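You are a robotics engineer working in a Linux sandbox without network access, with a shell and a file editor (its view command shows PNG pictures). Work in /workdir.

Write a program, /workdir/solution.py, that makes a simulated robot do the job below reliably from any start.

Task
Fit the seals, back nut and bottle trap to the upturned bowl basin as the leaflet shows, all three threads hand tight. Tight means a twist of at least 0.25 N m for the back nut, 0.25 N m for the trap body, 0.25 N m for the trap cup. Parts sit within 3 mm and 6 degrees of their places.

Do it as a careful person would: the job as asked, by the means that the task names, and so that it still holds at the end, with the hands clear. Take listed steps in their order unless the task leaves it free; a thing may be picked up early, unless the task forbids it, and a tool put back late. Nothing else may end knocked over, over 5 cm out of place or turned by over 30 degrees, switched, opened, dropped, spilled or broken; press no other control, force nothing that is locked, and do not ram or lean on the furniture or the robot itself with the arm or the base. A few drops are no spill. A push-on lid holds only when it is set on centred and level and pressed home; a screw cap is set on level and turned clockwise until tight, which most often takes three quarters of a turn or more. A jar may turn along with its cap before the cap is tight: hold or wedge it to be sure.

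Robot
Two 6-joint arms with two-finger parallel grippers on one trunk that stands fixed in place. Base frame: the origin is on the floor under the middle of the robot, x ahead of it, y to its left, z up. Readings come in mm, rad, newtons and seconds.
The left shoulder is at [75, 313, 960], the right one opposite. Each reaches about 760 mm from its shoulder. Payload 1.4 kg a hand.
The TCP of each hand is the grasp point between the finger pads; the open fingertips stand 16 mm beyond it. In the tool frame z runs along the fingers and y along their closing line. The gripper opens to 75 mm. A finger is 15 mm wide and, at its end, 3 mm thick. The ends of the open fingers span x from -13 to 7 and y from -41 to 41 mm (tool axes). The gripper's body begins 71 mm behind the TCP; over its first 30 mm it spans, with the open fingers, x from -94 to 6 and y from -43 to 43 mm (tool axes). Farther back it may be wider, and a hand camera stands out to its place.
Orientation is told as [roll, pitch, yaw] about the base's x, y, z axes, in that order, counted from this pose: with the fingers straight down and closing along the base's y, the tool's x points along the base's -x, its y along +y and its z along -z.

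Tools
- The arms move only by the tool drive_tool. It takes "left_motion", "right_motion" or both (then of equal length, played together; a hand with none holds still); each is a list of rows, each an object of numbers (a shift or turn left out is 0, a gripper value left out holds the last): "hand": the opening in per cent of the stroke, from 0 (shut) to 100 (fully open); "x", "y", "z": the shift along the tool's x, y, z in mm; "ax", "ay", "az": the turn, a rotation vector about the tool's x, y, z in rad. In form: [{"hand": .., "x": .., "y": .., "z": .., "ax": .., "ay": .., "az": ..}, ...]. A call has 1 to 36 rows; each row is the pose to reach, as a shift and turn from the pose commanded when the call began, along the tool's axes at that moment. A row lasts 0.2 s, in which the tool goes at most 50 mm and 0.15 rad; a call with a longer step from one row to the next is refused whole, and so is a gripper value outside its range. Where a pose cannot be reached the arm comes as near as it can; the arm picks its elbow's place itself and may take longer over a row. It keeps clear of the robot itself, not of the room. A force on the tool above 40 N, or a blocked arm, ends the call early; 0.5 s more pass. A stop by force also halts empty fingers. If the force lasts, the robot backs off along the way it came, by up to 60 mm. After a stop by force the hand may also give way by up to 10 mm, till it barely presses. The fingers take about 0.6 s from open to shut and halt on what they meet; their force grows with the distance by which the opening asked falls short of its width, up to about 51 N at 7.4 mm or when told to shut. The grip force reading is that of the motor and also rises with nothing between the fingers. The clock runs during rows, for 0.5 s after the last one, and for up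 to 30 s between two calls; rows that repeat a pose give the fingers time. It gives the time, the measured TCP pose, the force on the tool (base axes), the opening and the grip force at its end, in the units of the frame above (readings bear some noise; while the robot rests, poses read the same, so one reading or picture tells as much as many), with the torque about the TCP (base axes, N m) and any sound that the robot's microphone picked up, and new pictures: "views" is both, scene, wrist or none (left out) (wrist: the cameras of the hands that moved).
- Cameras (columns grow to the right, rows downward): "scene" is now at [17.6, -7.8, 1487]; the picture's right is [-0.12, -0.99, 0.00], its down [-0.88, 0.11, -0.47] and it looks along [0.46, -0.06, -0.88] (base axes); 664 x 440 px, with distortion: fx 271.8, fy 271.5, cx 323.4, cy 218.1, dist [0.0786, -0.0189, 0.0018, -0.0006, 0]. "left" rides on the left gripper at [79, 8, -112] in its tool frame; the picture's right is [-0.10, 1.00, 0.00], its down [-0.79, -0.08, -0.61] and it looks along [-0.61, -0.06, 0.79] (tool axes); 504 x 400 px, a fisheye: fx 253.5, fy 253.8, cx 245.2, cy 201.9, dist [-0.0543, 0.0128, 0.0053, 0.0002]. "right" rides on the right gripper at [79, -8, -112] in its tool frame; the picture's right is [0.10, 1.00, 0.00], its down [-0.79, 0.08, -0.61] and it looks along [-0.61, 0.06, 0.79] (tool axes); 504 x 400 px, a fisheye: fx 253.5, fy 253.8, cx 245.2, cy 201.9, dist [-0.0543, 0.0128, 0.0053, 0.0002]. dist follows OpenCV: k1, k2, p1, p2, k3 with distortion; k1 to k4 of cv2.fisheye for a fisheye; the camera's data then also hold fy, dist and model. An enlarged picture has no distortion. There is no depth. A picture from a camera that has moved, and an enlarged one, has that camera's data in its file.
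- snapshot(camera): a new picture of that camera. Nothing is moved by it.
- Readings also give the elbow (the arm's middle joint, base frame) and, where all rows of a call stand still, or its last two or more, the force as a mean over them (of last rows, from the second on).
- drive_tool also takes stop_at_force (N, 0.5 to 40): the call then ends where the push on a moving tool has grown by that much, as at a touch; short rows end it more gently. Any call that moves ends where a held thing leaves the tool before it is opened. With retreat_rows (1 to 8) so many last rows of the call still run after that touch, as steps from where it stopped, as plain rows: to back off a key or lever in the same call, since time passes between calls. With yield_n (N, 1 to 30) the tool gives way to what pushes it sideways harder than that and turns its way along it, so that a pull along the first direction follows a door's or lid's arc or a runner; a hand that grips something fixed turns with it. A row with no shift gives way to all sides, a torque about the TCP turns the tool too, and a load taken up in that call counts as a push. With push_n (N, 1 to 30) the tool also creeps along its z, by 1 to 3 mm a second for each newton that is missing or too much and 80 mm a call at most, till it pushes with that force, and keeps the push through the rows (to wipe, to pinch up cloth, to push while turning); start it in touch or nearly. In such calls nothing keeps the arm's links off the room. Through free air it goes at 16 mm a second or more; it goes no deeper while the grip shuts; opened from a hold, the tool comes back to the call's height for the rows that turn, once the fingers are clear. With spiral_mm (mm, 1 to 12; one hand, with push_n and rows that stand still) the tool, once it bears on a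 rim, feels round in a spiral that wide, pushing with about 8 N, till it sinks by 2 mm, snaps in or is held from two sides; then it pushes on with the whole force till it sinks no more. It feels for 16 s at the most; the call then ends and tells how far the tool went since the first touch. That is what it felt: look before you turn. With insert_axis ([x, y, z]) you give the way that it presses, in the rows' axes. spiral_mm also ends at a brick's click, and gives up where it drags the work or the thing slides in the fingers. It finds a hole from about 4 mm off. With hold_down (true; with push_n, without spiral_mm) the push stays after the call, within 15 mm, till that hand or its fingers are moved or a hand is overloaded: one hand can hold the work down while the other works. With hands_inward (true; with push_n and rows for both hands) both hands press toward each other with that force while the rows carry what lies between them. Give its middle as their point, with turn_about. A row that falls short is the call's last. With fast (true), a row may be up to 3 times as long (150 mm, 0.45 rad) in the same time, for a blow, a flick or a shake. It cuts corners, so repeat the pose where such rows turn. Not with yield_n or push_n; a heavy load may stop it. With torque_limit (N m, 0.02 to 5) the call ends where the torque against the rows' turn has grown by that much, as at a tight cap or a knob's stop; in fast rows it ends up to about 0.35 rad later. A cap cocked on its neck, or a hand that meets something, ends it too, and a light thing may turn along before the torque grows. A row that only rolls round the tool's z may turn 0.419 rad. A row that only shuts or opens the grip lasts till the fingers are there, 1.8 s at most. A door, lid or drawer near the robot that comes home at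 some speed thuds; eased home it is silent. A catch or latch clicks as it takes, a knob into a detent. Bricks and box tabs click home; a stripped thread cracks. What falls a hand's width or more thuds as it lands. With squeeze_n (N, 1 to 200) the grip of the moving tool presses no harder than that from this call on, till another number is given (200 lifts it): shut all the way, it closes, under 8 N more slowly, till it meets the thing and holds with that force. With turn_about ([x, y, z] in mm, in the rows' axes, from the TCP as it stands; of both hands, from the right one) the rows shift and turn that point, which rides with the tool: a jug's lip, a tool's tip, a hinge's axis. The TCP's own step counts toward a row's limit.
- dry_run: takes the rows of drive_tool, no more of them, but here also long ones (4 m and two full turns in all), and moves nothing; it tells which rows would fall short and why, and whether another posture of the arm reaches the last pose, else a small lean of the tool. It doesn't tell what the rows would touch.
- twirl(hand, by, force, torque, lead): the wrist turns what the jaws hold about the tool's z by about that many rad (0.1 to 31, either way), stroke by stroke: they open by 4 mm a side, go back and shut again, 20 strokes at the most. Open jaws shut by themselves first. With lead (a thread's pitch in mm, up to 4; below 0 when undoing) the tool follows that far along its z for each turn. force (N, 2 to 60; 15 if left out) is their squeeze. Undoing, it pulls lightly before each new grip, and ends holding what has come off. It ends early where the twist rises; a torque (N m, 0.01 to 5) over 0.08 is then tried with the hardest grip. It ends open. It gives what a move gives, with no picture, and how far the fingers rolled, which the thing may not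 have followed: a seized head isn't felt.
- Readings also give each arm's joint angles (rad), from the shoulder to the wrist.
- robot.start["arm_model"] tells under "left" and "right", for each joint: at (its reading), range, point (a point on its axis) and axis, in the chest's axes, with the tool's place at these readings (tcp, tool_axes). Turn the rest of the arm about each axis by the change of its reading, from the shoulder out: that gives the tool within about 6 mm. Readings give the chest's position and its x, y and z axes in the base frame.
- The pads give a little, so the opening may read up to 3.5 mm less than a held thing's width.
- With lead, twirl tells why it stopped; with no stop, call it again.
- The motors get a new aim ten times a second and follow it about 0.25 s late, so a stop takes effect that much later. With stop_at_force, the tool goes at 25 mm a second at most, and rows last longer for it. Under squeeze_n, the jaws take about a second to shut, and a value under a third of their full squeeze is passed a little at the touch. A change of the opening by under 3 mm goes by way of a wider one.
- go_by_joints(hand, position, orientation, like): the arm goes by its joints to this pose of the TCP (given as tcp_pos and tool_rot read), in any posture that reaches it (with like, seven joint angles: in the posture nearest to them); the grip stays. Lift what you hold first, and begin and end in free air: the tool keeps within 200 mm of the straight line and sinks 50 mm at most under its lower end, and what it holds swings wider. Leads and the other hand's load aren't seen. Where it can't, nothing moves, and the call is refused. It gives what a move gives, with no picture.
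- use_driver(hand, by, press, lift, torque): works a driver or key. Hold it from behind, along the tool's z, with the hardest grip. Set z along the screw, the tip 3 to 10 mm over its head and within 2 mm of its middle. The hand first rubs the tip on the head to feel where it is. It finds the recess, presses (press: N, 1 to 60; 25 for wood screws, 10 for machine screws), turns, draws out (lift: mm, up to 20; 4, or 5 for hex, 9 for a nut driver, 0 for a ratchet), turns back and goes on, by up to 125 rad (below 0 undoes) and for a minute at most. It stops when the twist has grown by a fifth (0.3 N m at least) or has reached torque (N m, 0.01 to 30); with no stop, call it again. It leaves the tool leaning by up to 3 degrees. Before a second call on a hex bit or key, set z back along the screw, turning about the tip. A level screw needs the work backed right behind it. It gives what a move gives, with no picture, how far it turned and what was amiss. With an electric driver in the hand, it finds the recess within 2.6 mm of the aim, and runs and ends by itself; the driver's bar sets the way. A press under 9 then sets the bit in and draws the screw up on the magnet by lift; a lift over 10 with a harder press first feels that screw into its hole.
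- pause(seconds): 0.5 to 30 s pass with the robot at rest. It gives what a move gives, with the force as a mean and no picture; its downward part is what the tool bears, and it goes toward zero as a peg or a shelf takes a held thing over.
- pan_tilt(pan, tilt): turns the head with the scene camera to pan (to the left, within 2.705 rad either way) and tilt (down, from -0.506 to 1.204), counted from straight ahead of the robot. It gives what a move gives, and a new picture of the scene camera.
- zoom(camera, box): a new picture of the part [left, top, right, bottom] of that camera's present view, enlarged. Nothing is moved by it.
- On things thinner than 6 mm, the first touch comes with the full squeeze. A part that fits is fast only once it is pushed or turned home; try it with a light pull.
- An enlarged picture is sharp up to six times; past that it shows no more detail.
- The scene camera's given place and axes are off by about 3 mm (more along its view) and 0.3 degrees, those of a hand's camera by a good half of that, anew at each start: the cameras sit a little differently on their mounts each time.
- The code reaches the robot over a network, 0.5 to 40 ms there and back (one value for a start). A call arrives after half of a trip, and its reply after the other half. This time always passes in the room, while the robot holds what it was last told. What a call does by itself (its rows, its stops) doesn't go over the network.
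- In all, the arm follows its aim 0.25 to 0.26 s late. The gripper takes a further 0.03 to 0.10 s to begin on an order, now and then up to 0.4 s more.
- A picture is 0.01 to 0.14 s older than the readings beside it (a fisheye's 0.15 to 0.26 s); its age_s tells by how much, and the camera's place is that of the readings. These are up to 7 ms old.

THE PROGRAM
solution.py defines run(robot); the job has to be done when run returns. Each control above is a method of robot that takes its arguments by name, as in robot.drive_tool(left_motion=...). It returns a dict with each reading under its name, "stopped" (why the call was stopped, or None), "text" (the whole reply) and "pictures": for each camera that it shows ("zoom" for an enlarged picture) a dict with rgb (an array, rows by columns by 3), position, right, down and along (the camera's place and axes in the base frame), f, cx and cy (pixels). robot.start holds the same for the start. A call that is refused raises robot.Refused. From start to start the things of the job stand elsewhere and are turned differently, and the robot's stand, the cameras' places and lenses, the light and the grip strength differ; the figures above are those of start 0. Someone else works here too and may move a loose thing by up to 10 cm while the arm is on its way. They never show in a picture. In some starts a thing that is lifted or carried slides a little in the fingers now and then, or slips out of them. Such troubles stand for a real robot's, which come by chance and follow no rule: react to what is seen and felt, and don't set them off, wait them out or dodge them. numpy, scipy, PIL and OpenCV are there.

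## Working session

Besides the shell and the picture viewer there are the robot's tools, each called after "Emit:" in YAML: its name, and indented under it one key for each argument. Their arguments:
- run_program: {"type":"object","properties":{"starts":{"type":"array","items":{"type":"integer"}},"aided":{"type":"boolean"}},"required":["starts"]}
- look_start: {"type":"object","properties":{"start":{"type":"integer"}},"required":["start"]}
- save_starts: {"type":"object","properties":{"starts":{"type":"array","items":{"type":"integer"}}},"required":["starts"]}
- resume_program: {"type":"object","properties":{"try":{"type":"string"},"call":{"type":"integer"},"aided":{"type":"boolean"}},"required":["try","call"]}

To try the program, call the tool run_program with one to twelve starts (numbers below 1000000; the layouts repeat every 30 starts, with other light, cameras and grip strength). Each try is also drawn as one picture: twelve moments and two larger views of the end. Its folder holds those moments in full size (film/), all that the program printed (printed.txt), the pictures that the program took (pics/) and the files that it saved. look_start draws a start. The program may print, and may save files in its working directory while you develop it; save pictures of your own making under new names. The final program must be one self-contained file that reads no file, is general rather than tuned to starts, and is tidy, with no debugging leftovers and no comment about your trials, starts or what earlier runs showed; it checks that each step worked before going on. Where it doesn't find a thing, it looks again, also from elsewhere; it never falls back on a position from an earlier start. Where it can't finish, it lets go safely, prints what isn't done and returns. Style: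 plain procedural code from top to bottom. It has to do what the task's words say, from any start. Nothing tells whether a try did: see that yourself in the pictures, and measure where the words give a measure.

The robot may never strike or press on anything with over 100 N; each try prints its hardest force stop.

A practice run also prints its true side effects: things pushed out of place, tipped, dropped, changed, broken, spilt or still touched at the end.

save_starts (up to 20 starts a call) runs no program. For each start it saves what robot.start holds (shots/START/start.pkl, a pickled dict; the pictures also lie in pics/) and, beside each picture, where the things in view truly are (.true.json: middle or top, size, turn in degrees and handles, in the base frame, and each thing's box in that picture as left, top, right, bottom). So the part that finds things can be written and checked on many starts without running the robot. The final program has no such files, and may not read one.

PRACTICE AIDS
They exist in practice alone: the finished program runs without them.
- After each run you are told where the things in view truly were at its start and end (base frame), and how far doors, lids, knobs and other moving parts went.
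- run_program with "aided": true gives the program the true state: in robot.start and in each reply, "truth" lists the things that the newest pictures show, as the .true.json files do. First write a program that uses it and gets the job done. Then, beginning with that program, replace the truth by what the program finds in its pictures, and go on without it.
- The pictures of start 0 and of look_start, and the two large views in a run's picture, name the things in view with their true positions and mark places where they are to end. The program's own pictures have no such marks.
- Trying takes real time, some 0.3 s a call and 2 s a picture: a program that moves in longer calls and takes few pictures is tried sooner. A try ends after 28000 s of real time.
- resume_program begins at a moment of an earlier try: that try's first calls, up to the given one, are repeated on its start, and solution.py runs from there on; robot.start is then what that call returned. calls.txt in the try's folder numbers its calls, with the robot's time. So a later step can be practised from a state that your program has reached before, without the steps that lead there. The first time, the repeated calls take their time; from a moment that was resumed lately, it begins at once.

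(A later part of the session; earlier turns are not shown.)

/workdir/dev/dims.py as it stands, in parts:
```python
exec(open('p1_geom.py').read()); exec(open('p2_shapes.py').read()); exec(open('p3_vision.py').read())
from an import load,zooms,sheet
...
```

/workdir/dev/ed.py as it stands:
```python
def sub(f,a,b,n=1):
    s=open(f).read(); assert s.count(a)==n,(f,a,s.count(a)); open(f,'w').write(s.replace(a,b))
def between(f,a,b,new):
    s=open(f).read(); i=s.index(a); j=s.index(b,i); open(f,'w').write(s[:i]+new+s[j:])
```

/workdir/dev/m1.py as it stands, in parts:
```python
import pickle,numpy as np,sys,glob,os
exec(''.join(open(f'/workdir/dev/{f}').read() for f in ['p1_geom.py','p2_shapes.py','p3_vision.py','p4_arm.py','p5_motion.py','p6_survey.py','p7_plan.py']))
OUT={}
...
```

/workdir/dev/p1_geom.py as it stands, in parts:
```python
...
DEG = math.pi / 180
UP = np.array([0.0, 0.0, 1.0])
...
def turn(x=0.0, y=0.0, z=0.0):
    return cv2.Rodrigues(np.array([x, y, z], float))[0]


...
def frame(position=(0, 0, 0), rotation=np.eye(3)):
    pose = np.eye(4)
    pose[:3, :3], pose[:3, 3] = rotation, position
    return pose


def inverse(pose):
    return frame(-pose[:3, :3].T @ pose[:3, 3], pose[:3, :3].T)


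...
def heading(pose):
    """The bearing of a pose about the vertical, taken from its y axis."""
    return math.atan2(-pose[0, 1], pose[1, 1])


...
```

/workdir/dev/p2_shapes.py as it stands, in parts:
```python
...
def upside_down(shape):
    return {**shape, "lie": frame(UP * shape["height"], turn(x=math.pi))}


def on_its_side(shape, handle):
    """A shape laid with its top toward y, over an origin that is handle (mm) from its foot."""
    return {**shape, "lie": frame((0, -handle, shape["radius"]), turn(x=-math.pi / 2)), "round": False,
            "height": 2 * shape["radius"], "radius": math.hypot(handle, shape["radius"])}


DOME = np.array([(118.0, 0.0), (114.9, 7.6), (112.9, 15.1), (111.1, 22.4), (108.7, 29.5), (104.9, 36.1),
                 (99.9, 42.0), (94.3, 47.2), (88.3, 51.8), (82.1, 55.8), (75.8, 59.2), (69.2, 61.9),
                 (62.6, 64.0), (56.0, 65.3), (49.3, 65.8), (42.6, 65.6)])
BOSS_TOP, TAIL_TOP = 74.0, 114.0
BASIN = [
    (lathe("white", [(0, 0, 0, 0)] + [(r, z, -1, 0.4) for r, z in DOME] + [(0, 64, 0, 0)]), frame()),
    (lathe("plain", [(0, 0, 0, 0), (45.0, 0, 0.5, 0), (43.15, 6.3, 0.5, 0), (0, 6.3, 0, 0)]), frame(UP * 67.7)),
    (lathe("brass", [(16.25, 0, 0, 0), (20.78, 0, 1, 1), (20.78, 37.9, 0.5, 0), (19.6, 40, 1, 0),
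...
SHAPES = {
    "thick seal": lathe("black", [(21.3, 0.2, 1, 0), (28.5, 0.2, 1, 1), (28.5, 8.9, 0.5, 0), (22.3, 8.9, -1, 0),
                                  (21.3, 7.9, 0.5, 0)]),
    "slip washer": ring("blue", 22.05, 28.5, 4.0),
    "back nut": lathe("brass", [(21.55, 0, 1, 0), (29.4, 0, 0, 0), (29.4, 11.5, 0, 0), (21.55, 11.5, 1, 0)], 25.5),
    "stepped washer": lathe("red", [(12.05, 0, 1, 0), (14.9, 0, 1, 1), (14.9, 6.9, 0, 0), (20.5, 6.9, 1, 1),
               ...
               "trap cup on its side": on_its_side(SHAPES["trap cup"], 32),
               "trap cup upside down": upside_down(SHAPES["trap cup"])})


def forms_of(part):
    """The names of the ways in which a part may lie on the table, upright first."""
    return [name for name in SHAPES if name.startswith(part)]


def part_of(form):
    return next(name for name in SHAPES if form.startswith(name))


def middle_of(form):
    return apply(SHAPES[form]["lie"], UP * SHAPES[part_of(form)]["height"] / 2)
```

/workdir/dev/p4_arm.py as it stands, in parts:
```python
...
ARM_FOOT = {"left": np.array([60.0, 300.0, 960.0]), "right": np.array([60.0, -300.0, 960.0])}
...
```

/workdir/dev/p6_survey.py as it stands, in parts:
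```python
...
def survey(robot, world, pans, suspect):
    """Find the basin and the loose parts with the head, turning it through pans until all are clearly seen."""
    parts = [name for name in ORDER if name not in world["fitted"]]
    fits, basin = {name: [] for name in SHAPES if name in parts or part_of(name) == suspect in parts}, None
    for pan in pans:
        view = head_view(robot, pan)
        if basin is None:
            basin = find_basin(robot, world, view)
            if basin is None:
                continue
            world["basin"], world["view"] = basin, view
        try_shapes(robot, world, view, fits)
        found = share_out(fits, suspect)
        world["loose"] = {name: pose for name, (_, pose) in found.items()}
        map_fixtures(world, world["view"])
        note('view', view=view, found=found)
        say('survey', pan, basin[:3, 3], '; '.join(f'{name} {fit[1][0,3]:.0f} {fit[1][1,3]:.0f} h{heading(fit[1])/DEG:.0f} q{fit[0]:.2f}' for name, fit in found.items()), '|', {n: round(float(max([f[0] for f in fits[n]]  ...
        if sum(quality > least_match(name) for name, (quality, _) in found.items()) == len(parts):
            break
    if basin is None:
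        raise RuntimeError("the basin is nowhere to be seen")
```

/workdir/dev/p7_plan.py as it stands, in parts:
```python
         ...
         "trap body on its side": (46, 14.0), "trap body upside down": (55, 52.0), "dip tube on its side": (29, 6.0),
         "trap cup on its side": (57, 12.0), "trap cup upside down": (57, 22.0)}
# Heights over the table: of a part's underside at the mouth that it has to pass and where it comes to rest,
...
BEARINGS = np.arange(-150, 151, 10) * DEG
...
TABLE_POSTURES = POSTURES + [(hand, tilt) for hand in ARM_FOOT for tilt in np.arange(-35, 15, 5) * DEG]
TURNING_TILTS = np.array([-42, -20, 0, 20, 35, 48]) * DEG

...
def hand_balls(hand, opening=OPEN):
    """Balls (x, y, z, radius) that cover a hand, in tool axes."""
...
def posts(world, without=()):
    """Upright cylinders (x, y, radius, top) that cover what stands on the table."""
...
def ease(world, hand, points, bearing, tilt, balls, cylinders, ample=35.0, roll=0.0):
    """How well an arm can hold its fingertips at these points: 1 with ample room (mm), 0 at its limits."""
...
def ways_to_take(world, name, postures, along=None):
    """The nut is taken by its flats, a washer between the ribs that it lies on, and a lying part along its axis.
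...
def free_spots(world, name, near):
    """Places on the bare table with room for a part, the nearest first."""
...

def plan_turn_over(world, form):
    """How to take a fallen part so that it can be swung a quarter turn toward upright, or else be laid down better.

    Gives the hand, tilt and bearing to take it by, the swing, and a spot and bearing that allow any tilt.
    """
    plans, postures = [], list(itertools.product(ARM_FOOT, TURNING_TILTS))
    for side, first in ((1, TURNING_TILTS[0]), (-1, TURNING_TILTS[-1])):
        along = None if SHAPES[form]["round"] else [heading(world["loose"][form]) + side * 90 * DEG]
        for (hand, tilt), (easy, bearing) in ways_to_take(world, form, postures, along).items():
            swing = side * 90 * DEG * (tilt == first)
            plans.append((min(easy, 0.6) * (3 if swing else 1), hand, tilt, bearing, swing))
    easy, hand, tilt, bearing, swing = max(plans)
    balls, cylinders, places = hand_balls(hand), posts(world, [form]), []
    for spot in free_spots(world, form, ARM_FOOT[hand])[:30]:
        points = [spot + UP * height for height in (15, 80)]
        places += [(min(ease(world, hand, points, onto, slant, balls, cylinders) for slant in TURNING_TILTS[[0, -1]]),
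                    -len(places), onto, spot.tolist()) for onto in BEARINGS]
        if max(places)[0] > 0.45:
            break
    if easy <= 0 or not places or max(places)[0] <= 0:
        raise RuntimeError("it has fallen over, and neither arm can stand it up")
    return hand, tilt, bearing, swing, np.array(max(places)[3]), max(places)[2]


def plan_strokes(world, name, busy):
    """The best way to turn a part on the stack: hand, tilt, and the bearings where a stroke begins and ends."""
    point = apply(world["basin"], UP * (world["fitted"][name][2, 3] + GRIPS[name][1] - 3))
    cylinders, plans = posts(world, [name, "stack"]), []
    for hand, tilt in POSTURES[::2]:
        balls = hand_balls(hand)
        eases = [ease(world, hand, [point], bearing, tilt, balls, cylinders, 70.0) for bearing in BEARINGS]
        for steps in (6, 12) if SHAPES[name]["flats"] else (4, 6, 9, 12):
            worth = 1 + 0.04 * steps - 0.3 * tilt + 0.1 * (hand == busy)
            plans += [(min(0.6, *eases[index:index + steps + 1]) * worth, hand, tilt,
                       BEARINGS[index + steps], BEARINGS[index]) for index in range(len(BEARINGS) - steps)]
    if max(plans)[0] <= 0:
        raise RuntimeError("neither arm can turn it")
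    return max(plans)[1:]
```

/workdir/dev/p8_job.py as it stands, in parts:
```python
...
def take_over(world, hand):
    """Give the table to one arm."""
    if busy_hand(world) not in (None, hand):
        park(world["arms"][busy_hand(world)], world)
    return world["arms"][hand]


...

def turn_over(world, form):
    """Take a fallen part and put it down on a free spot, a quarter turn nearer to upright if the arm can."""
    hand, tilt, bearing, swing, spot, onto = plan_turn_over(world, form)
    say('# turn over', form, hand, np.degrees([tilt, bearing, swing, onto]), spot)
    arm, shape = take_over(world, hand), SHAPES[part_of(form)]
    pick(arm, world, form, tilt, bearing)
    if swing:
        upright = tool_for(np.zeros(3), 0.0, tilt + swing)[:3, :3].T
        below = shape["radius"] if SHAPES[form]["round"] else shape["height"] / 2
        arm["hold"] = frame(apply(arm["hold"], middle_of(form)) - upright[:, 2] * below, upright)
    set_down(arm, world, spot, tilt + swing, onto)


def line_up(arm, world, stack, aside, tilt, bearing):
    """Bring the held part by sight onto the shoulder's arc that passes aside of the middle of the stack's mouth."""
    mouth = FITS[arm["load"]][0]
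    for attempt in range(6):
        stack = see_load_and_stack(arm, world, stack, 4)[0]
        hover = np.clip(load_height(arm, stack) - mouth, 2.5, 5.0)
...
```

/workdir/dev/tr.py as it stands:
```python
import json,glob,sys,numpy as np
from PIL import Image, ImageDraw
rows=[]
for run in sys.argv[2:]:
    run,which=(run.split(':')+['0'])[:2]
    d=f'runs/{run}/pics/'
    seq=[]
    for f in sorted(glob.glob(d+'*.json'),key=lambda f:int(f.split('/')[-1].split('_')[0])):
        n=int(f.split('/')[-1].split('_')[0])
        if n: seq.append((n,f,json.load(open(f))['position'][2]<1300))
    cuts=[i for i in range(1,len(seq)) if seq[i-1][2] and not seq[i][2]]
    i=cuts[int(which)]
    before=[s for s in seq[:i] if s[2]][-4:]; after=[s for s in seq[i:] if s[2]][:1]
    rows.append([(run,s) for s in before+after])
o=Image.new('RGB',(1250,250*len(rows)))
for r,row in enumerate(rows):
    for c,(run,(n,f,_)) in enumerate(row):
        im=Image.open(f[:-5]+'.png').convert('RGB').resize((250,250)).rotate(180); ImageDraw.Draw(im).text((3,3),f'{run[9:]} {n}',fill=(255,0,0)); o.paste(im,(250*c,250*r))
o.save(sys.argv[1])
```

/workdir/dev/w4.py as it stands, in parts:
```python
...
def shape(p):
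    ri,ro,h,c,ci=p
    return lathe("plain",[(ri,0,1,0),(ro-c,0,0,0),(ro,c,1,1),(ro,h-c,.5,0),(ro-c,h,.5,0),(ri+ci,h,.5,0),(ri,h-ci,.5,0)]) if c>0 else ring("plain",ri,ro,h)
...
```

Emit:
run_program:
  starts: [210011,240013,270014,330015,360018,390019,420020,480023,510027,540028,570029,630010]

```text
start 210011: the program ran to its end; ended at 1160 s after 586 calls; force stops 0; side effects: none; picture: runs/041_start210011/film.png
truly, at the start (base frame, mm): thick seal middle [541.0, 290.0, 729.0], turned 5.0 degrees; slip washer middle [423.0, 129.0, 742.0], turned -84.0 degrees; stepped washer middle [430.0, 54.0, 745.0], turned -84.0 degrees; dip tube middle [459.0, -481.0, 756.0], turned 158.0 degrees; cup seal middle [437.0, -20.0, 742.0], turned -84.0 degrees; back nut middle [677.0, 207.0, 731.0], turned 101.0 degrees; trap body middle [524.0, -373.0, 758.0], turned -111.0 degrees; trap cup middle [622.0, -389.0, 751.0], turned 131.0 degrees; bowl basin middle [535.0, -200.0, 782.0], turned -90.0 degrees; washer board middle [430.0, 54.0, 732.0], turned -84.0 degrees
truly, at the end (base frame, mm): thick seal middle [534.0, -200.0, 803.0], turned -76.0 degrees; slip washer middle [535.0, -200.0, 810.0], turned -135.0 degrees; stepped washer middle [535.0, -200.0, 837.0], turned -135.0 degrees; dip tube middle [535.0, -200.0, 892.0], turned -173.0 degrees; cup seal middle [534.0, -201.0, 883.0], turned -127.0 degrees; back nut middle [534.0, -200.0, 818.0], turned -28.0 degrees; trap body middle [540.0, -203.0, 864.0], turned -121.0 degrees; trap cup middle [534.0, -200.0, 911.0], turned 141.0 degrees
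The back nut is down, at a twist of 0.60 N m.
The trap body is down, at a twist of 0.72 N m.
The trap cup is down, at a twist of 0.56 N m.
All parts are seen in their seats, and all three threads were felt to be tight.

start 240013: the program ran to its end; ended at 1758 s after 1049 calls; force stops 0; side effects: none; picture: runs/041_start240013/film.png
truly, at the start (base frame, mm): thick seal middle [502.0, 477.0, 729.0], turned -97.0 degrees; slip washer middle [617.0, 346.0, 742.0], turned -123.0 degrees; stepped washer middle [576.0, 283.0, 745.0], turned -123.0 degrees; dip tube middle [483.0, -125.0, 756.0], turned -80.0 degrees; cup seal middle [535.0, 220.0, 742.0], turned -123.0 degrees; back nut middle [749.0, 221.0, 731.0], turned -75.0 degrees; trap body middle [548.0, -247.0, 758.0], turned 109.0 degrees; trap cup middle [699.0, -193.0, 751.0], turned 17.0 degrees; washer board middle [576.0, 283.0, 732.0], turned -123.0 degrees
truly, at the end (base frame, mm): thick seal middle [634.0, 0.0, 803.0], turned -148.0 degrees; slip washer middle [634.0, 0.0, 810.0], turned -178.0 degrees; stepped washer middle [635.0, 0.0, 837.0], turned 176.0 degrees; dip tube middle [635.0, -1.0, 892.0], turned -73.0 degrees; cup seal middle [634.0, 0.0, 883.0], turned -164.0 degrees; back nut middle [634.0, 0.0, 818.0], turned -68.0 degrees; trap body middle [629.0, -3.0, 864.0], turned 120.0 degrees; trap cup middle [634.0, 0.0, 911.0], turned 31.0 degrees
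Trouble at the step fit (slip washer): stopped in row 8 (left hand): the held thing left the tool; the commanded pose is now the measured one.
The back nut is down, at a twist of 0.65 N m.
The trap body is down, at a twist of 0.68 N m.
Trouble at the step fit (cup seal): it won't go onto the stack.
The trap cup is down, at a twist of 0.54 N m.
All parts are seen in their seats, and all three threads were felt to be tight.

start 270014: the program ran to its end; ended at 1287 s after 693 calls; force stops 0; side effects: none; picture: runs/041_start270014/film.png
truly, at the start (base frame, mm): thick seal middle [515.0, 323.0, 729.0], turned -178.0 degrees; slip washer middle [558.0, 196.0, 742.0], turned -100.0 degrees; stepped washer middle [545.0, 122.0, 745.0], turned -100.0 degrees; dip tube middle [662.0, -445.0, 756.0], turned 115.0 degrees; cup seal middle [532.0, 48.0, 742.0], turned -100.0 degrees; back nut middle [711.0, 217.0, 731.0], turned 2.0 degrees; trap body middle [587.0, -355.0, 758.0], turned 115.0 degrees; trap cup middle [471.0, -381.0, 751.0], turned 179.0 degrees; bowl basin middle [585.0, -150.0, 782.0], turned -90.0 degrees; washer board middle [545.0, 122.0, 732.0], turned -100.0 degrees
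truly, at the end (base frame, mm): thick seal middle [584.0, -150.0, 803.0], turned 142.0 degrees; slip washer middle [585.0, -150.0, 810.0], turned -88.0 degrees; dip tube middle [586.0, -150.0, 892.0], turned 144.0 degrees; cup seal middle [584.0, -151.0, 883.0], turned -117.0 degrees; back nut middle [585.0, -150.0, 818.0], turned -18.0 degrees; trap body middle [580.0, -155.0, 864.0], turned 136.0 degrees; trap cup middle [585.0, -150.0, 911.0], turned -161.0 degrees
The back nut is down, at a twist of 0.65 N m.
The trap body is down, at a twist of 0.67 N m.
The trap cup is down, at a twist of 0.47 N m.
All parts are seen in their seats, and all three threads were felt to be tight.

start 330015: the program ran to its end; ended at 1218 s after 671 calls; force stops 0; side effects: none; picture: runs/041_start330015/film.png
truly, at the start (base frame, mm): thick seal middle [678.0, 240.0, 729.0], turned -136.0 degrees; slip washer middle [399.0, 327.0, 742.0], turned -87.0 degrees; stepped washer middle [404.0, 252.0, 745.0], turned -87.0 degrees; dip tube middle [437.0, -289.0, 756.0], turned 164.0 degrees; cup seal middle [408.0, 177.0, 742.0], turned -87.0 degrees; back nut middle [564.0, 130.0, 731.0], turned 3.0 degrees; trap body middle [518.0, -420.0, 758.0], turned 37.0 degrees; trap cup middle [510.0, -279.0, 751.0], turned -100.0 degrees; washer board middle [404.0, 252.0, 732.0], turned -87.0 degrees; bowl basin middle [535.0, -50.0, 782.0], turned -90.0 degrees
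truly, at the end (base frame, mm): thick seal middle [535.0, -50.0, 803.0], turned -167.0 degrees; slip washer middle [534.0, -50.0, 810.0], turned -86.0 degrees; stepped washer middle [534.0, -49.0, 837.0], turned -79.0 degrees; dip tube middle [536.0, -51.0, 892.0], turned -167.0 degrees; cup seal middle [534.0, -50.0, 883.0], turned -107.0 degrees; back nut middle [535.0, -50.0, 818.0], turned -17.0 degrees; trap body middle [529.0, -49.0, 864.0], turned 76.0 degrees; trap cup middle [535.0, -50.0, 911.0], turned -81.0 degrees; washer board middle [404.0, 252.0, 732.0], turned -87.0 degrees
The back nut is down, at a twist of 0.57 N m.
The trap body is down, at a twist of 0.85 N m.
The trap cup is down, at a twist of 0.66 N m.
All parts are seen in their seats, and all three threads were felt to be tight.

start 360018: the program ran to its end; ended at 1213 s after 642 calls; force stops 0; side effects: none; picture: runs/041_start360018/film.png
truly, at the start (base frame, mm): thick seal middle [359.0, 186.0, 729.0], turned -170.0 degrees; slip washer middle [470.0, 370.0, 742.0], turned -84.0 degrees; stepped washer middle [478.0, 296.0, 745.0], turned -84.0 degrees; dip tube middle [470.0, -193.0, 756.0], turned -174.0 degrees; cup seal middle [487.0, 221.0, 742.0], turned -84.0 degrees; back nut middle [630.0, 307.0, 731.0], turned 53.0 degrees; trap body middle [384.0, -227.0, 758.0], turned 65.0 degrees; trap cup middle [528.0, -313.0, 751.0], turned -117.0 degrees; washer board middle [478.0, 296.0, 732.0], turned -84.0 degrees; bowl basin middle [535.0, 0.0, 782.0], turned -90.0 degrees
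truly, at the end (base frame, mm): thick seal middle [534.0, 0.0, 803.0], turned 180.0 degrees; slip washer middle [534.0, -1.0, 810.0], turned -77.0 degrees; stepped washer middle [534.0, 0.0, 837.0], turned -66.0 degrees; dip tube middle [535.0, 0.0, 892.0], turned -158.0 degrees; cup seal middle [534.0, 1.0, 883.0], turned -77.0 degrees; back nut middle [535.0, 0.0, 818.0], turned -8.0 degrees; trap body middle [529.0, 2.0, 864.0], turned 74.0 degrees; trap cup middle [535.0, 0.0, 911.0], turned -98.0 degrees; washer board middle [479.0, 296.0, 732.0], turned -84.0 degrees
The back nut is down, at a twist of 0.57 N m.
The trap body is down, at a twist of 0.61 N m.
The trap cup is down, at a twist of 0.56 N m.
All parts are seen in their seats, and all three threads were felt to be tight.

start 390019: the program ran to its end; ended at 1188 s after 647 calls; force stops 0; side effects: none; picture: runs/041_start390019/film.png
truly, at the start (base frame, mm): thick seal middle [665.0, 129.0, 729.0], turned -163.0 degrees; slip washer middle [508.0, 212.0, 742.0], turned -96.0 degrees; stepped washer middle [501.0, 137.0, 745.0], turned -96.0 degrees; dip tube middle [654.0, -325.0, 756.0], turned -148.0 degrees; cup seal middle [494.0, 63.0, 742.0], turned -96.0 degrees; back nut middle [355.0, -16.0, 731.0], turned 150.0 degrees; trap body middle [546.0, -368.0, 758.0], turned -51.0 degrees; trap cup middle [594.0, -539.0, 751.0], turned -151.0 degrees; washer board middle [501.0, 137.0, 732.0], turned -96.0 degrees; bowl basin middle [535.0, -150.0, 782.0], turned -90.0 degrees
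truly, at the end (base frame, mm): thick seal middle [535.0, -151.0, 803.0], turned -154.0 degrees; slip washer middle [535.0, -151.0, 810.0], turned -86.0 degrees; stepped washer middle [534.0, -151.0, 837.0], turned -127.0 degrees; dip tube middle [535.0, -150.0, 892.0], turned -131.0 degrees; cup seal middle [535.0, -150.0, 883.0], turned -119.0 degrees; back nut middle [535.0, -151.0, 818.0], turned 101.0 degrees; trap body middle [538.0, -145.0, 864.0], turned -31.0 degrees; trap cup middle [535.0, -151.0, 911.0], turned -122.0 degrees
The back nut is down, at a twist of 0.59 N m.
The trap body is down, at a twist of 0.43 N m.
The trap cup is down, at a twist of 0.53 N m.
All parts are seen in their seats, and all three threads were felt to be tight.

start 420020: the program ran to its end; ended at 1243 s after 692 calls; force stops 0; side effects: none; picture: runs/041_start420020/film.png
truly, at the start (base frame, mm): thick seal middle [669.0, 122.0, 729.0], turned -80.0 degrees; slip washer middle [435.0, 290.0, 742.0], turned -81.0 degrees; stepped washer middle [446.0, 216.0, 745.0], turned -81.0 degrees; dip tube middle [379.0, -276.0, 756.0], turned 68.0 degrees; cup seal middle [457.0, 141.0, 742.0], turned -81.0 degrees; back nut middle [649.0, 346.0, 731.0], turned 22.0 degrees; trap body middle [383.0, -411.0, 758.0], turned 44.0 degrees; trap cup middle [468.0, -308.0, 751.0], turned -27.0 degrees; bowl basin middle [535.0, -50.0, 782.0], turned -90.0 degrees; washer board middle [446.0, 216.0, 732.0], turned -81.0 degrees
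truly, at the end (base frame, mm): thick seal middle [535.0, -49.0, 803.0], turned -101.0 degrees; slip washer middle [535.0, -49.0, 810.0], turned -86.0 degrees; stepped washer middle [535.0, -49.0, 837.0], turned -74.0 degrees; dip tube middle [534.0, -51.0, 892.0], turned 96.0 degrees; cup seal middle [534.0, -50.0, 883.0], turned -108.0 degrees; back nut middle [535.0, -50.0, 818.0], turned -17.0 degrees; trap body middle [528.0, -50.0, 864.0], turned 91.0 degrees; trap cup middle [535.0, -50.0, 911.0], turned -8.0 degrees
The back nut is down, at a twist of 0.49 N m.
Trouble at the step fit (trap body): it isn't where it lay.
The trap body is down, at a twist of 0.61 N m.
The trap cup is down, at a twist of 0.57 N m.
All parts are seen in their seats, and all three threads were felt to be tight.

start 480023: the program ran to its end; ended at 1142 s after 616 calls; force stops 0; side effects: none; picture: runs/041_start480023/film.png
truly, at the start (base frame, mm): thick seal middle [504.0, 275.0, 729.0], turned 87.0 degrees; slip washer middle [381.0, 273.0, 742.0], turned -93.0 degrees; stepped washer middle [377.0, 198.0, 745.0], turned -93.0 degrees; dip tube middle [545.0, -484.0, 756.0], turned -133.0 degrees; cup seal middle [373.0, 124.0, 742.0], turned -93.0 degrees; back nut middle [633.0, 174.0, 731.0], turned 158.0 degrees; trap body middle [463.0, -308.0, 758.0], turned -76.0 degrees; trap cup middle [626.0, -298.0, 751.0], turned -127.0 degrees; washer board middle [377.0, 198.0, 732.0], turned -93.0 degrees; bowl basin middle [535.0, -100.0, 782.0], turned -90.0 degrees
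truly, at the end (base frame, mm): thick seal middle [534.0, -101.0, 803.0], turned 67.0 degrees; slip washer middle [534.0, -101.0, 810.0], turned -86.0 degrees; stepped washer middle [534.0, -100.0, 837.0], turned -134.0 degrees; dip tube middle [534.0, -100.0, 892.0], turned -96.0 degrees; cup seal middle [534.0, -100.0, 883.0], turned -119.0 degrees; back nut middle [535.0, -100.0, 818.0], turned 102.0 degrees; trap body middle [540.0, -97.0, 864.0], turned -65.0 degrees; trap cup middle [535.0, -100.0, 911.0], turned -119.0 degrees; washer board middle [377.0, 198.0, 732.0], turned -93.0 degrees
The back nut is down, at a twist of 0.56 N m.
The trap body is down, at a twist of 0.43 N m.
The trap cup is down, at a twist of 0.65 N m.
All parts are seen in their seats, and all three threads were felt to be tight.

start 510027: the program ran to its end; ended at 1376 s after 745 calls; force stops 0; side effects: none; picture: runs/041_start510027/film.png
truly, at the start (base frame, mm): thick seal middle [562.0, 283.0, 729.0], turned -18.0 degrees; slip washer middle [458.0, 302.0, 742.0], turned -96.0 degrees; stepped washer middle [450.0, 228.0, 745.0], turned -96.0 degrees; dip tube middle [373.0, -360.0, 756.0], turned -44.0 degrees; cup seal middle [442.0, 153.0, 742.0], turned -96.0 degrees; back nut middle [580.0, 159.0, 731.0], turned -61.0 degrees; trap body middle [494.0, -265.0, 758.0], turned 63.0 degrees; trap cup middle [491.0, -439.0, 751.0], turned 113.0 degrees; washer board middle [450.0, 228.0, 732.0], turned -96.0 degrees; bowl basin middle [535.0, -50.0, 782.0], turned -90.0 degrees
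truly, at the end (base frame, mm): thick seal middle [535.0, -50.0, 803.0], turned -59.0 degrees; slip washer middle [535.0, -50.0, 810.0], turned -87.0 degrees; stepped washer middle [534.0, -49.0, 837.0], turned -78.0 degrees; dip tube middle [535.0, -50.0, 892.0], turned -5.0 degrees; cup seal middle [534.0, -50.0, 883.0], turned -107.0 degrees; back nut middle [535.0, -50.0, 818.0], turned -79.0 degrees; trap body middle [532.0, -56.0, 864.0], turned 155.0 degrees; trap cup middle [535.0, -50.0, 911.0], turned 156.0 degrees; washer board middle [450.0, 228.0, 732.0], turned -96.0 degrees
The back nut is down, at a twist of 0.67 N m.
Trouble at the step fit (trap body): it isn't where it lay.
Trouble at the step fit (trap body): stopped in row 12 (right hand): the held thing left the tool; the commanded pose is now the measured one.
The trap body is down, at a twist of 0.76 N m.
The trap cup is down, at a twist of 0.47 N m.
All parts are seen in their seats, and all three threads were felt to be tight.

start 540028: the program ran to its end; ended at 1371 s after 771 calls; force stops 0; side effects: none; picture: runs/041_start540028/film.png
truly, at the start (base frame, mm): thick seal middle [688.0, 350.0, 729.0], turned -81.0 degrees; slip washer middle [535.0, 402.0, 742.0], turned -111.0 degrees; stepped washer middle [508.0, 332.0, 745.0], turned -111.0 degrees; dip tube middle [512.0, -188.0, 756.0], turned 109.0 degrees; cup seal middle [481.0, 262.0, 742.0], turned -111.0 degrees; back nut middle [416.0, -5.0, 731.0], turned -77.0 degrees; trap body middle [497.0, -266.0, 758.0], turned 125.0 degrees; trap cup middle [717.0, -215.0, 751.0], turned 121.0 degrees; washer board middle [508.0, 332.0, 732.0], turned -111.0 degrees
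truly, at the end (base frame, mm): thick seal middle [584.0, 1.0, 803.0], turned -132.0 degrees; slip washer middle [585.0, 0.0, 810.0], turned -176.0 degrees; dip tube middle [586.0, 0.0, 892.0], turned 129.0 degrees; cup seal middle [584.0, 1.0, 883.0], turned -165.0 degrees; back nut middle [585.0, 0.0, 818.0], turned -129.0 degrees; trap body middle [579.0, -3.0, 864.0], turned 117.0 degrees; trap cup middle [585.0, 0.0, 911.0], turned 134.0 degrees; washer board middle [508.0, 332.0, 732.0], turned -111.0 degrees
The back nut is down, at a twist of 0.60 N m.
The trap body is down, at a twist of 0.66 N m.
The trap cup is down, at a twist of 0.46 N m.
All parts are seen in their seats, and all three threads were felt to be tight.

start 570029: the program ran to its end; ended at 1257 s after 657 calls; force stops 0; side effects: none; picture: runs/041_start570029/film.png
truly, at the start (base frame, mm): thick seal middle [412.0, 195.0, 729.0], turned -64.0 degrees; slip washer middle [212.0, 258.0, 742.0], turned -46.0 degrees; stepped washer middle [264.0, 204.0, 745.0], turned -46.0 degrees; dip tube middle [358.0, -77.0, 756.0], turned -135.0 degrees; cup seal middle [316.0, 150.0, 742.0], turned -46.0 degrees; back nut middle [284.0, 37.0, 731.0], turned 126.0 degrees; trap cup middle [684.0, -262.0, 751.0], turned -130.0 degrees; washer board middle [264.0, 204.0, 732.0], turned -46.0 degrees; bowl basin middle [520.0, 25.0, 782.0], turned -45.0 degrees
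truly, at the end (base frame, mm): thick seal middle [518.0, 25.0, 803.0], turned -94.0 degrees; slip washer middle [518.0, 25.0, 810.0], turned 72.0 degrees; stepped washer middle [519.0, 24.0, 837.0], turned 4.0 degrees; dip tube middle [519.0, 26.0, 892.0], turned -136.0 degrees; cup seal middle [519.0, 25.0, 883.0], turned -96.0 degrees; back nut middle [519.0, 25.0, 818.0], turned 171.0 degrees; trap body middle [520.0, 19.0, 864.0], turned -167.0 degrees; trap cup middle [519.0, 25.0, 911.0], turned -105.0 degrees; washer board middle [264.0, 204.0, 732.0], turned -46.0 degrees
Trouble at the step fit (slip washer): it isn't where it lay.
The back nut is down, at a twist of 0.43 N m.
The trap body is down, at a twist of 0.74 N m.
Trouble at the step fit (trap cup): stopped in row 9 (right hand): the held thing left the tool; the commanded pose is now the measured one.
The trap cup is down, at a twist of 0.59 N m.
All parts are seen in their seats, and all three threads were felt to be tight.

start 630010: the program ran to its end; ended at 1035 s after 577 calls; force stops 0; side effects: none; picture: runs/041_start630010/film.png
truly, at the start (base frame, mm): thick seal middle [557.0, 237.0, 729.0], turned -32.0 degrees; slip washer middle [364.0, 186.0, 742.0], turned -84.0 degrees; stepped washer middle [372.0, 112.0, 745.0], turned -84.0 degrees; dip tube middle [566.0, -576.0, 756.0], turned -81.0 degrees; cup seal middle [380.0, 37.0, 742.0], turned -84.0 degrees; back nut middle [669.0, 86.0, 731.0], turned 125.0 degrees; trap body middle [541.0, -482.0, 758.0], turned 88.0 degrees; trap cup middle [637.0, -430.0, 751.0], turned 104.0 degrees; washer board middle [372.0, 112.0, 732.0], turned -84.0 degrees; bowl basin middle [535.0, -150.0,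 782.0], turned -90.0 degrees
truly, at the end (base frame, mm): thick seal middle [534.0, -150.0, 803.0], turned -64.0 degrees; slip washer middle [534.0, -150.0, 810.0], turned -125.0 degrees; stepped washer middle [534.0, -150.0, 837.0], turned -125.0 degrees; dip tube middle [535.0, -151.0, 892.0], turned -31.0 degrees; cup seal middle [534.0, -150.0, 883.0], turned -114.0 degrees; back nut middle [534.0, -150.0, 818.0], turned 101.0 degrees; trap body middle [529.0, -153.0, 864.0], turned 119.0 degrees; trap cup middle [618.0, -624.0, 754.0], turned 172.0 degrees
The back nut is down, at a twist of 0.44 N m.
The trap body is down, at a twist of 0.64 N m.
Trouble at the step fit (trap cup): stopped in row 12 (right hand): the held thing left the tool; the commanded pose is now the measured one.
Trouble at the step fit (trap cup): it has fallen over, and neither arm can stand it up.
Trouble at the step fit (trap cup): it has fallen over, and neither arm can stand it up.
Trouble at the step fit (trap cup): it has fallen over, and neither arm can stand it up.
Trouble at the step fit (trap cup): it has fallen over, and neither arm can stand it up.
Trouble at the step fit (trap cup): it has fallen over, and neither arm can stand it up.
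Trouble at the step fit (trap cup): it has fallen over, and neither arm can stand it up.
Not done: fit (trap cup), tighten (trap cup).
```

View /workdir/runs/041_start630010/film.png

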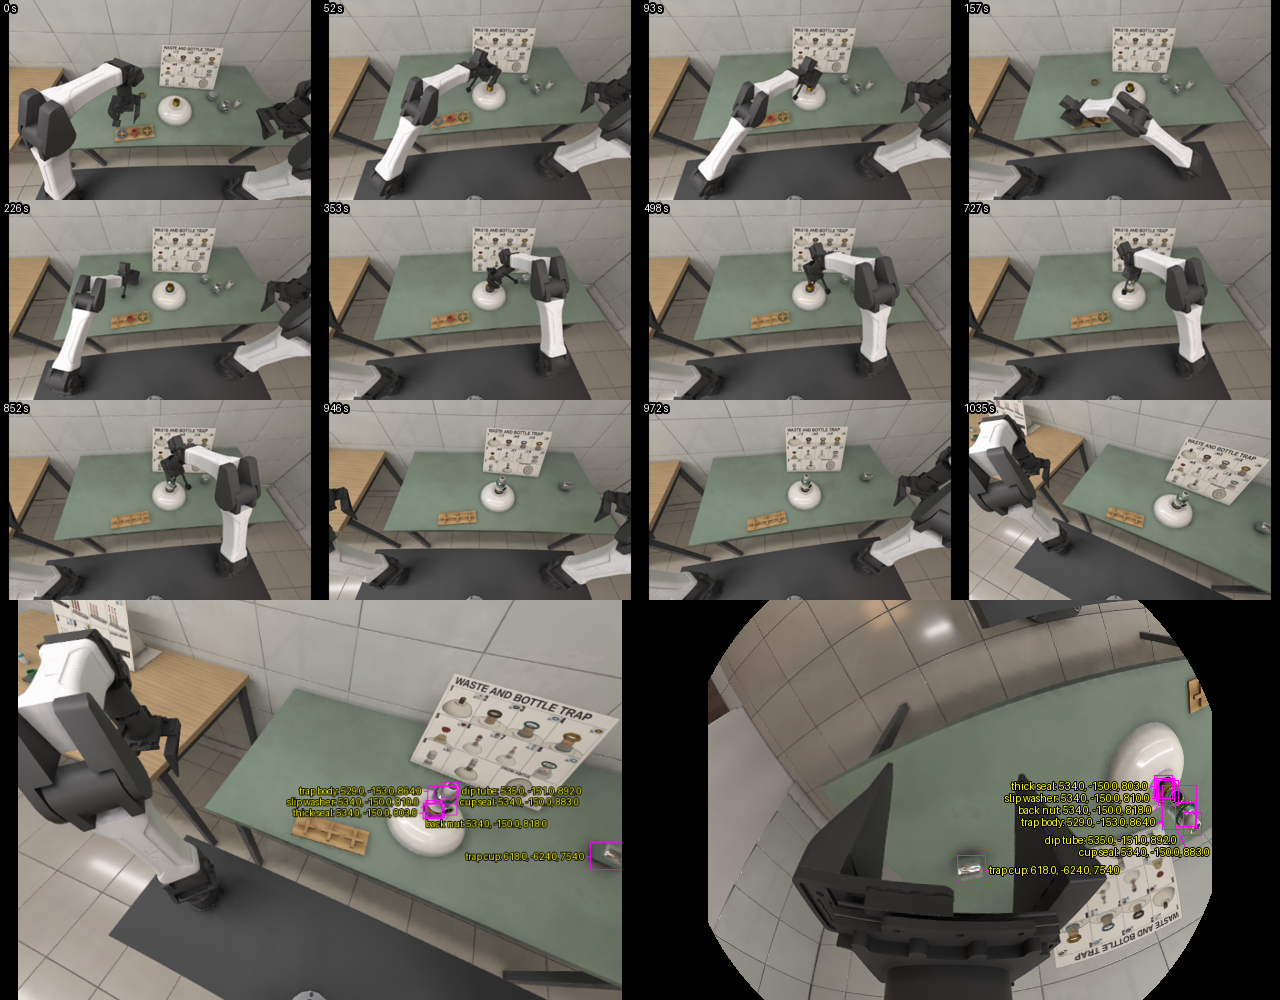

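```bash
cd /workdir; cat dev/e13.py; python3 dev/tr.py dev/tr1.png 041_start630010:0 041_start630010:2; grep -n "pan_tilt" runs/041_start630010/calls.txt | head -8 | tr '\n' ';'
```

```text
# experiment: drop tall parts askew, then stand them up
def job(robot):
    world = {"arms": {hand: new_arm(robot, hand) for hand in ARM_FOOT}, "fitted": {}, "loose": {}, "at stack": None,
             "ribs": 0.0, "board": np.zeros((0, 4)), "shunned": None}
    for arm in world["arms"].values():
        anchor_aim(arm); drive(arm, line(arm, tool_for(*PARKED[arm["hand"]], 0.0), 45), grip=OPEN)
    take_stock(robot, world, PANS[0], 'right'); calibrate(world,'right'); arm=world['arms']['right']
    _e=ease; globals()['ease']=lambda w,h,*a,**k: _e(w,h,*a,**k) if h=='right' else -1.0
    rng=np.random.default_rng(int(robot.start['right_tcp_pos'][0]*10))
    def recover(name):
        for f in range(1,3):
            try:
                take_stock(robot,world,PANS[f],name); robot.snapshot(camera='scene'); say('## result',name,name in world['loose'],truth(name)); return True
            except RuntimeError as e: say('## FAILED',name,e,truth(name))
    for name,flip in TESTS(rng):
        if name not in world['loose']: continue
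        try:
            takes=ways_to_take(world,name,[('right',t*DEG) for t in (48,40,30,20)])
            post=max(takes,key=lambda p:min(takes[p][0],.2)+.1*p[1]); tilt=post[1]
            pick(take_over(world,'right'),world,name,tilt,takes[post][1])
            spots=free_spots(world,name,np.array([rng.uniform(450,600),rng.uniform(-550,-250),725]))
            cyl=posts(world); spots=[s for s in spots if (length(cyl[:,:2]-s[:2])-cyl[:,2]).min()>75 and bare_share(world['view'],s,110)>.8]+spots
            t2=max(tilt-rng.uniform(55,85)*DEG,-40*DEG); h=rng.uniform(70,130) if not flip else 45
            for s in spots:
                e=[ease(world,'right',[s+UP*h],b,t2,hand_balls('right'),cyl) for b in BEARINGS]
                ok=[b for b,x in zip(BEARINGS,e) if x>.3]
                if ok: break
            travel(arm,world,tool_for(s+UP*h,rng.choice(ok),t2)); let_go(arm); robot.pause(seconds=3); robot.snapshot(camera='scene')
            say('## dropped',name,s,h,(tilt-t2)/DEG,truth(name))
            if flip:
                withdraw(world); survey(robot,world,PANS[1],name); form=name+' on its side'
                if form in world['loose']:
                    p=world['loose'][form]; c=apply(p,middle_of(form)*[1,1,0]); world['loose'][form]=spun(p,c,math.pi)
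                    hand,t,b,sw,spot,onto=plan_turn_over(world,form)
                    if sw:
                        world['loose'][form]=p; arm=take_over(world,hand); pick(arm,world,form,t,b)
                        up=tool_for(np.zeros(3),0.0,t+sw)[:3,:3].T; arm['hold']=frame(apply(arm['hold'],middle_of(form))-up[:,2]*SHAPES[name]['height']/2,up)
                        set_down(arm,world,spot,t+sw,onto); say('## flipped',name,truth(name))
        except RuntimeError as e: say('## setup failed',name,e)
        if not recover(name): break
    withdraw(world)
def TESTS(rng): return [('trap cup',0),('trap body',0),('trap cup',0)]
7:7 11.4 s pan_tilt;490:490 907.8 s pan_tilt;502:502 927.2 s pan_tilt;514:514 946.1 s pan_tilt;519:519 950.7 s pan_tilt;522:522 953.6 s pan_tilt;535:535 972.1 s pan_tilt;547:547 991.2 s pan_tilt;
```

View /workdir/dev/tr1.png

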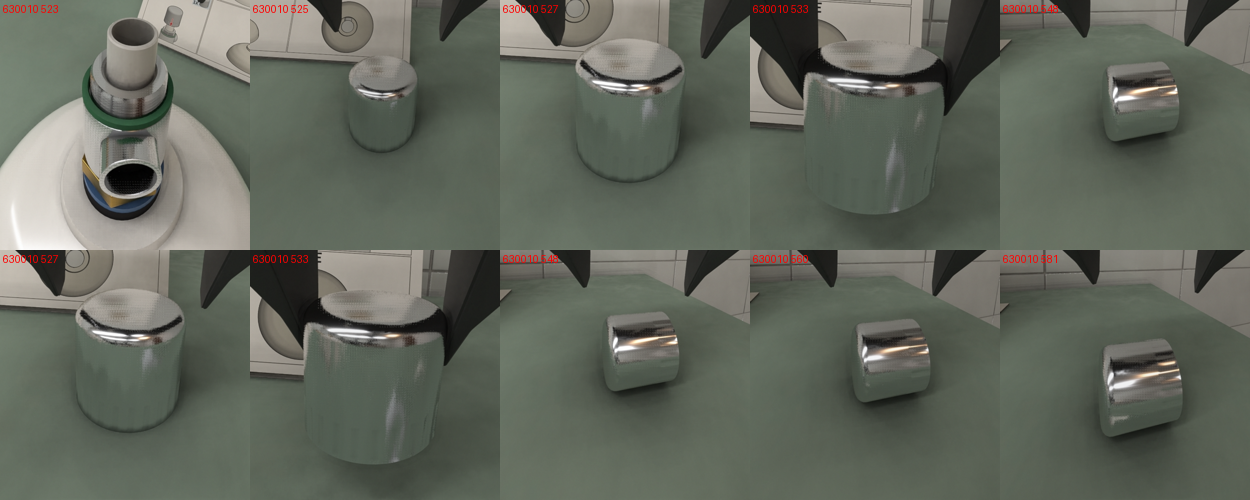

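```bash
cd /workdir/dev; python3 - <<'E'
from ed import *
between('p2_shapes.py','def on_its_side(','DOME =','''def on_its_side(shape, handle):
    """A shape laid with its top toward y, over an origin that is handle (mm) from its foot."""
    return {**shape, "lie": frame((0, -handle, shape["radius"]), turn(x=-math.pi / 2)), "round": False,
            "height": 2 * shape["radius"], "radius": math.hypot(handle, shape["radius"])}


def by_its_ends(shape):
    """A shape laid along x, the line on which the fingers close, with its middle over the origin."""
    lying = on_its_side(shape, shape["height"] / 2)
    return {**lying, "lie": frame(rotation=turn(z=math.pi / 2)) @ lying["lie"]}


''')
sub('p2_shapes.py','''               "trap cup upside down": upside_down(SHAPES["trap cup"])})
''','''               "trap cup upside down": upside_down(SHAPES["trap cup"])})
SHAPES.update({part + " by its ends": by_its_ends(SHAPES[part]) for part in ("trap body", "dip tube", "trap cup")})
''')
sub('p2_shapes.py','if name.startswith(part)]','if name.startswith(part) and not name.endswith("ends")]')
sub('p6_survey.py','''    fits, basin = {name: [] for name in SHAPES if name in parts or part_of(name) == suspect in parts}, None
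''','''    fits, basin = {name: [] for name in parts + (forms_of(suspect) if suspect in parts else [])}, None
''')
sub('p7_plan.py','''"trap cup upside down": (57, 22.0)}''','''"trap cup upside down": (57, 22.0),
         "trap body by its ends": (66, 22.0), "dip tube by its ends": (62, 6.0), "trap cup by its ends": (52, 22.0)}''')
between('p7_plan.py','def plan_turn_over(','def plan_strokes','''def way_to_turn_over(world, form):
    """The best way to take a fallen part, if possible so that it can be swung a quarter turn toward upright.

    Gives its ease, the hand, tilt and bearing, and the swing.
    """
    plans, postures = [], list(itertools.product(ARM_FOOT, FALLEN_TILTS))
    for side, first in zip((1, -1), TURNING_TILTS):
        along = None if SHAPES[form]["round"] else [heading(world["loose"][form]) + side * 90 * DEG]
        for (hand, tilt), (easy, bearing) in ways_to_take(world, form, postures, along).items():
            swing = side * 90 * DEG * (tilt == first and not form.endswith("ends"))
            plans.append((min(easy, 0.6 - 0.1 * abs(tilt)) * (3 if swing else 1), hand, tilt, bearing, swing))
    return max(plans)


def spot_to_turn_over(world, form, hand, tilt):
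    """A free spot and a bearing where a hand can put a fallen part down at a tilt, and swing it as well."""
    balls, cylinders, places = hand_balls(hand), posts(world, [form]), []
    for spot in free_spots(world, form, ARM_FOOT[hand])[:30]:
        points = [spot + UP * height for height in (15, 80)]
        places += [(min(ease(world, hand, points, onto, slant, balls, cylinders) for slant in (*TURNING_TILTS, tilt)),
                    -len(places), onto, spot.tolist()) for onto in BEARINGS]
        if max(places)[0] > 0.45:
            break
    if not places or max(places)[0] <= 0:
        raise RuntimeError("it has fallen over, and there is no room to stand it up")
    return np.array(max(places)[3]), max(places)[2]


''')
sub('p7_plan.py','TURNING_TILTS = np.array([-42, -20, 0, 20, 35, 48]) * DEG','TURNING_TILTS = np.array([-42, 48]) * DEG\nFALLEN_TILTS = np.r_[TURNING_TILTS, np.array([-20, 0, 20, 35, 42, 54, 60]) * DEG]')
between('p8_job.py','def turn_over(','    arm, shape = take_over(world, hand), SHAPES[part_of(form)]','''def turn_over(world, form):
    """Take a fallen part and put it down on a free spot, a quarter turn nearer to upright if the arm can.

    A lying part that is hard to grip across is fetched by its ends.
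    """
    way = way_to_turn_over(world, form)
    if form.endswith("side") and way[0] < 0.15:
        ends, loose = part_of(form) + " by its ends", dict(world["loose"])
        loose[ends] = loose.pop(form) @ SHAPES[form]["lie"] @ inverse(SHAPES[ends]["lie"])
        other = way_to_turn_over({**world, "loose": loose}, ends)
        if other[0] > way[0]:
            way, form, world["loose"] = other, ends, loose
    easy, hand, tilt, bearing, swing = way
    if easy <= 0:
        raise RuntimeError("it has fallen over where neither arm can take it")
    spot, onto = spot_to_turn_over(world, form, hand, tilt + swing)
    say('# turn over', form, hand, easy, np.degrees([tilt, bearing, swing, onto]), spot)
''')
E
cat > x3.py <<'E'
import glob,numpy as np
src=''.join(open(f).read() for f in sorted(glob.glob('/workdir/dev/p[0-9]_*.py')))
exec(src); say=note=lambda *a,**k:None
arms={h:{'hand':h,'terms':np.zeros(15),'opening':75} for h in ARM_FOOT}
W={'arms':arms,'basin':frame((535,100,725)),'fitted':{},'loose':{},'board':np.zeros((0,4)),'shunned':None,'fixtures':np.zeros((0,4))}
for part in ('trap cup','trap body','dip tube'):
  print(part)
  for r in (560,600,640,670,700,720,740):
    o=''
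    for a in range(0,360,15):
        form=part+' on its side'; ends=part+' by its ends'
        pose=frame((60+r*math.cos(.4),-300-r*math.sin(.4),725),turn(z=a*DEG-.4))@frame(-middle_of(form)*[1,1,0])
        e1=way_to_turn_over({**W,'loose':{form:pose}},form)[0]
        e2=way_to_turn_over({**W,'loose':{ends:pose@SHAPES[form]['lie']@inverse(SHAPES[ends]['lie'])}},ends)[0] if e1<=0 else 0
        o+='A' if e1>0 else 'e' if e2>0 else '.'
    print(r,o,flush=True)
E
time python3 x3.py
```

```text
trap cup
560 AAAAAAAAAAAAAAAAAAAAAAAA
600 eAAAAAAAAAAAeAAAAAAAAAAA
640 eeAAAAAAAAAeeeAAAAAAAAAe
670 eeeAAAAAAAeeeeeAAAAAAAee
700 eeeeAAAAAeeeeeee.AAA.eee
720 eee.......eeeee.......ee
740 ........................
trap body
560 AAAAAAAAAAAAAAAAAAAAAAAA
600 eAAAAAAAAAAAeAAAAAAAAAAA
640 eeAAAAAAAAAeeeAAAAAAAAAe
670 eeeAAAAAAAeeeeeeAAAAAeee
700 eeeAAAAAAAeeeeee.....eee
720 eee.AAAAA.eeeee.......ee
740 ........................
dip tube
560 AAAAAAAAAAAAAAAAAAAAAAAA
600 eAAAAAAAAAAAeAAAAAAAAAAA
640 eeAAAAAAAAAeeeAAAAAAAAAe
670 eeeAAAAAAAeeeeeAAAAAAAee
700 eee.AAAAA.eeeee.AAAAA.ee
720 ........................
740 ........................
real	0m13.307s
user	0m13.294s
sys	0m0.059s
```

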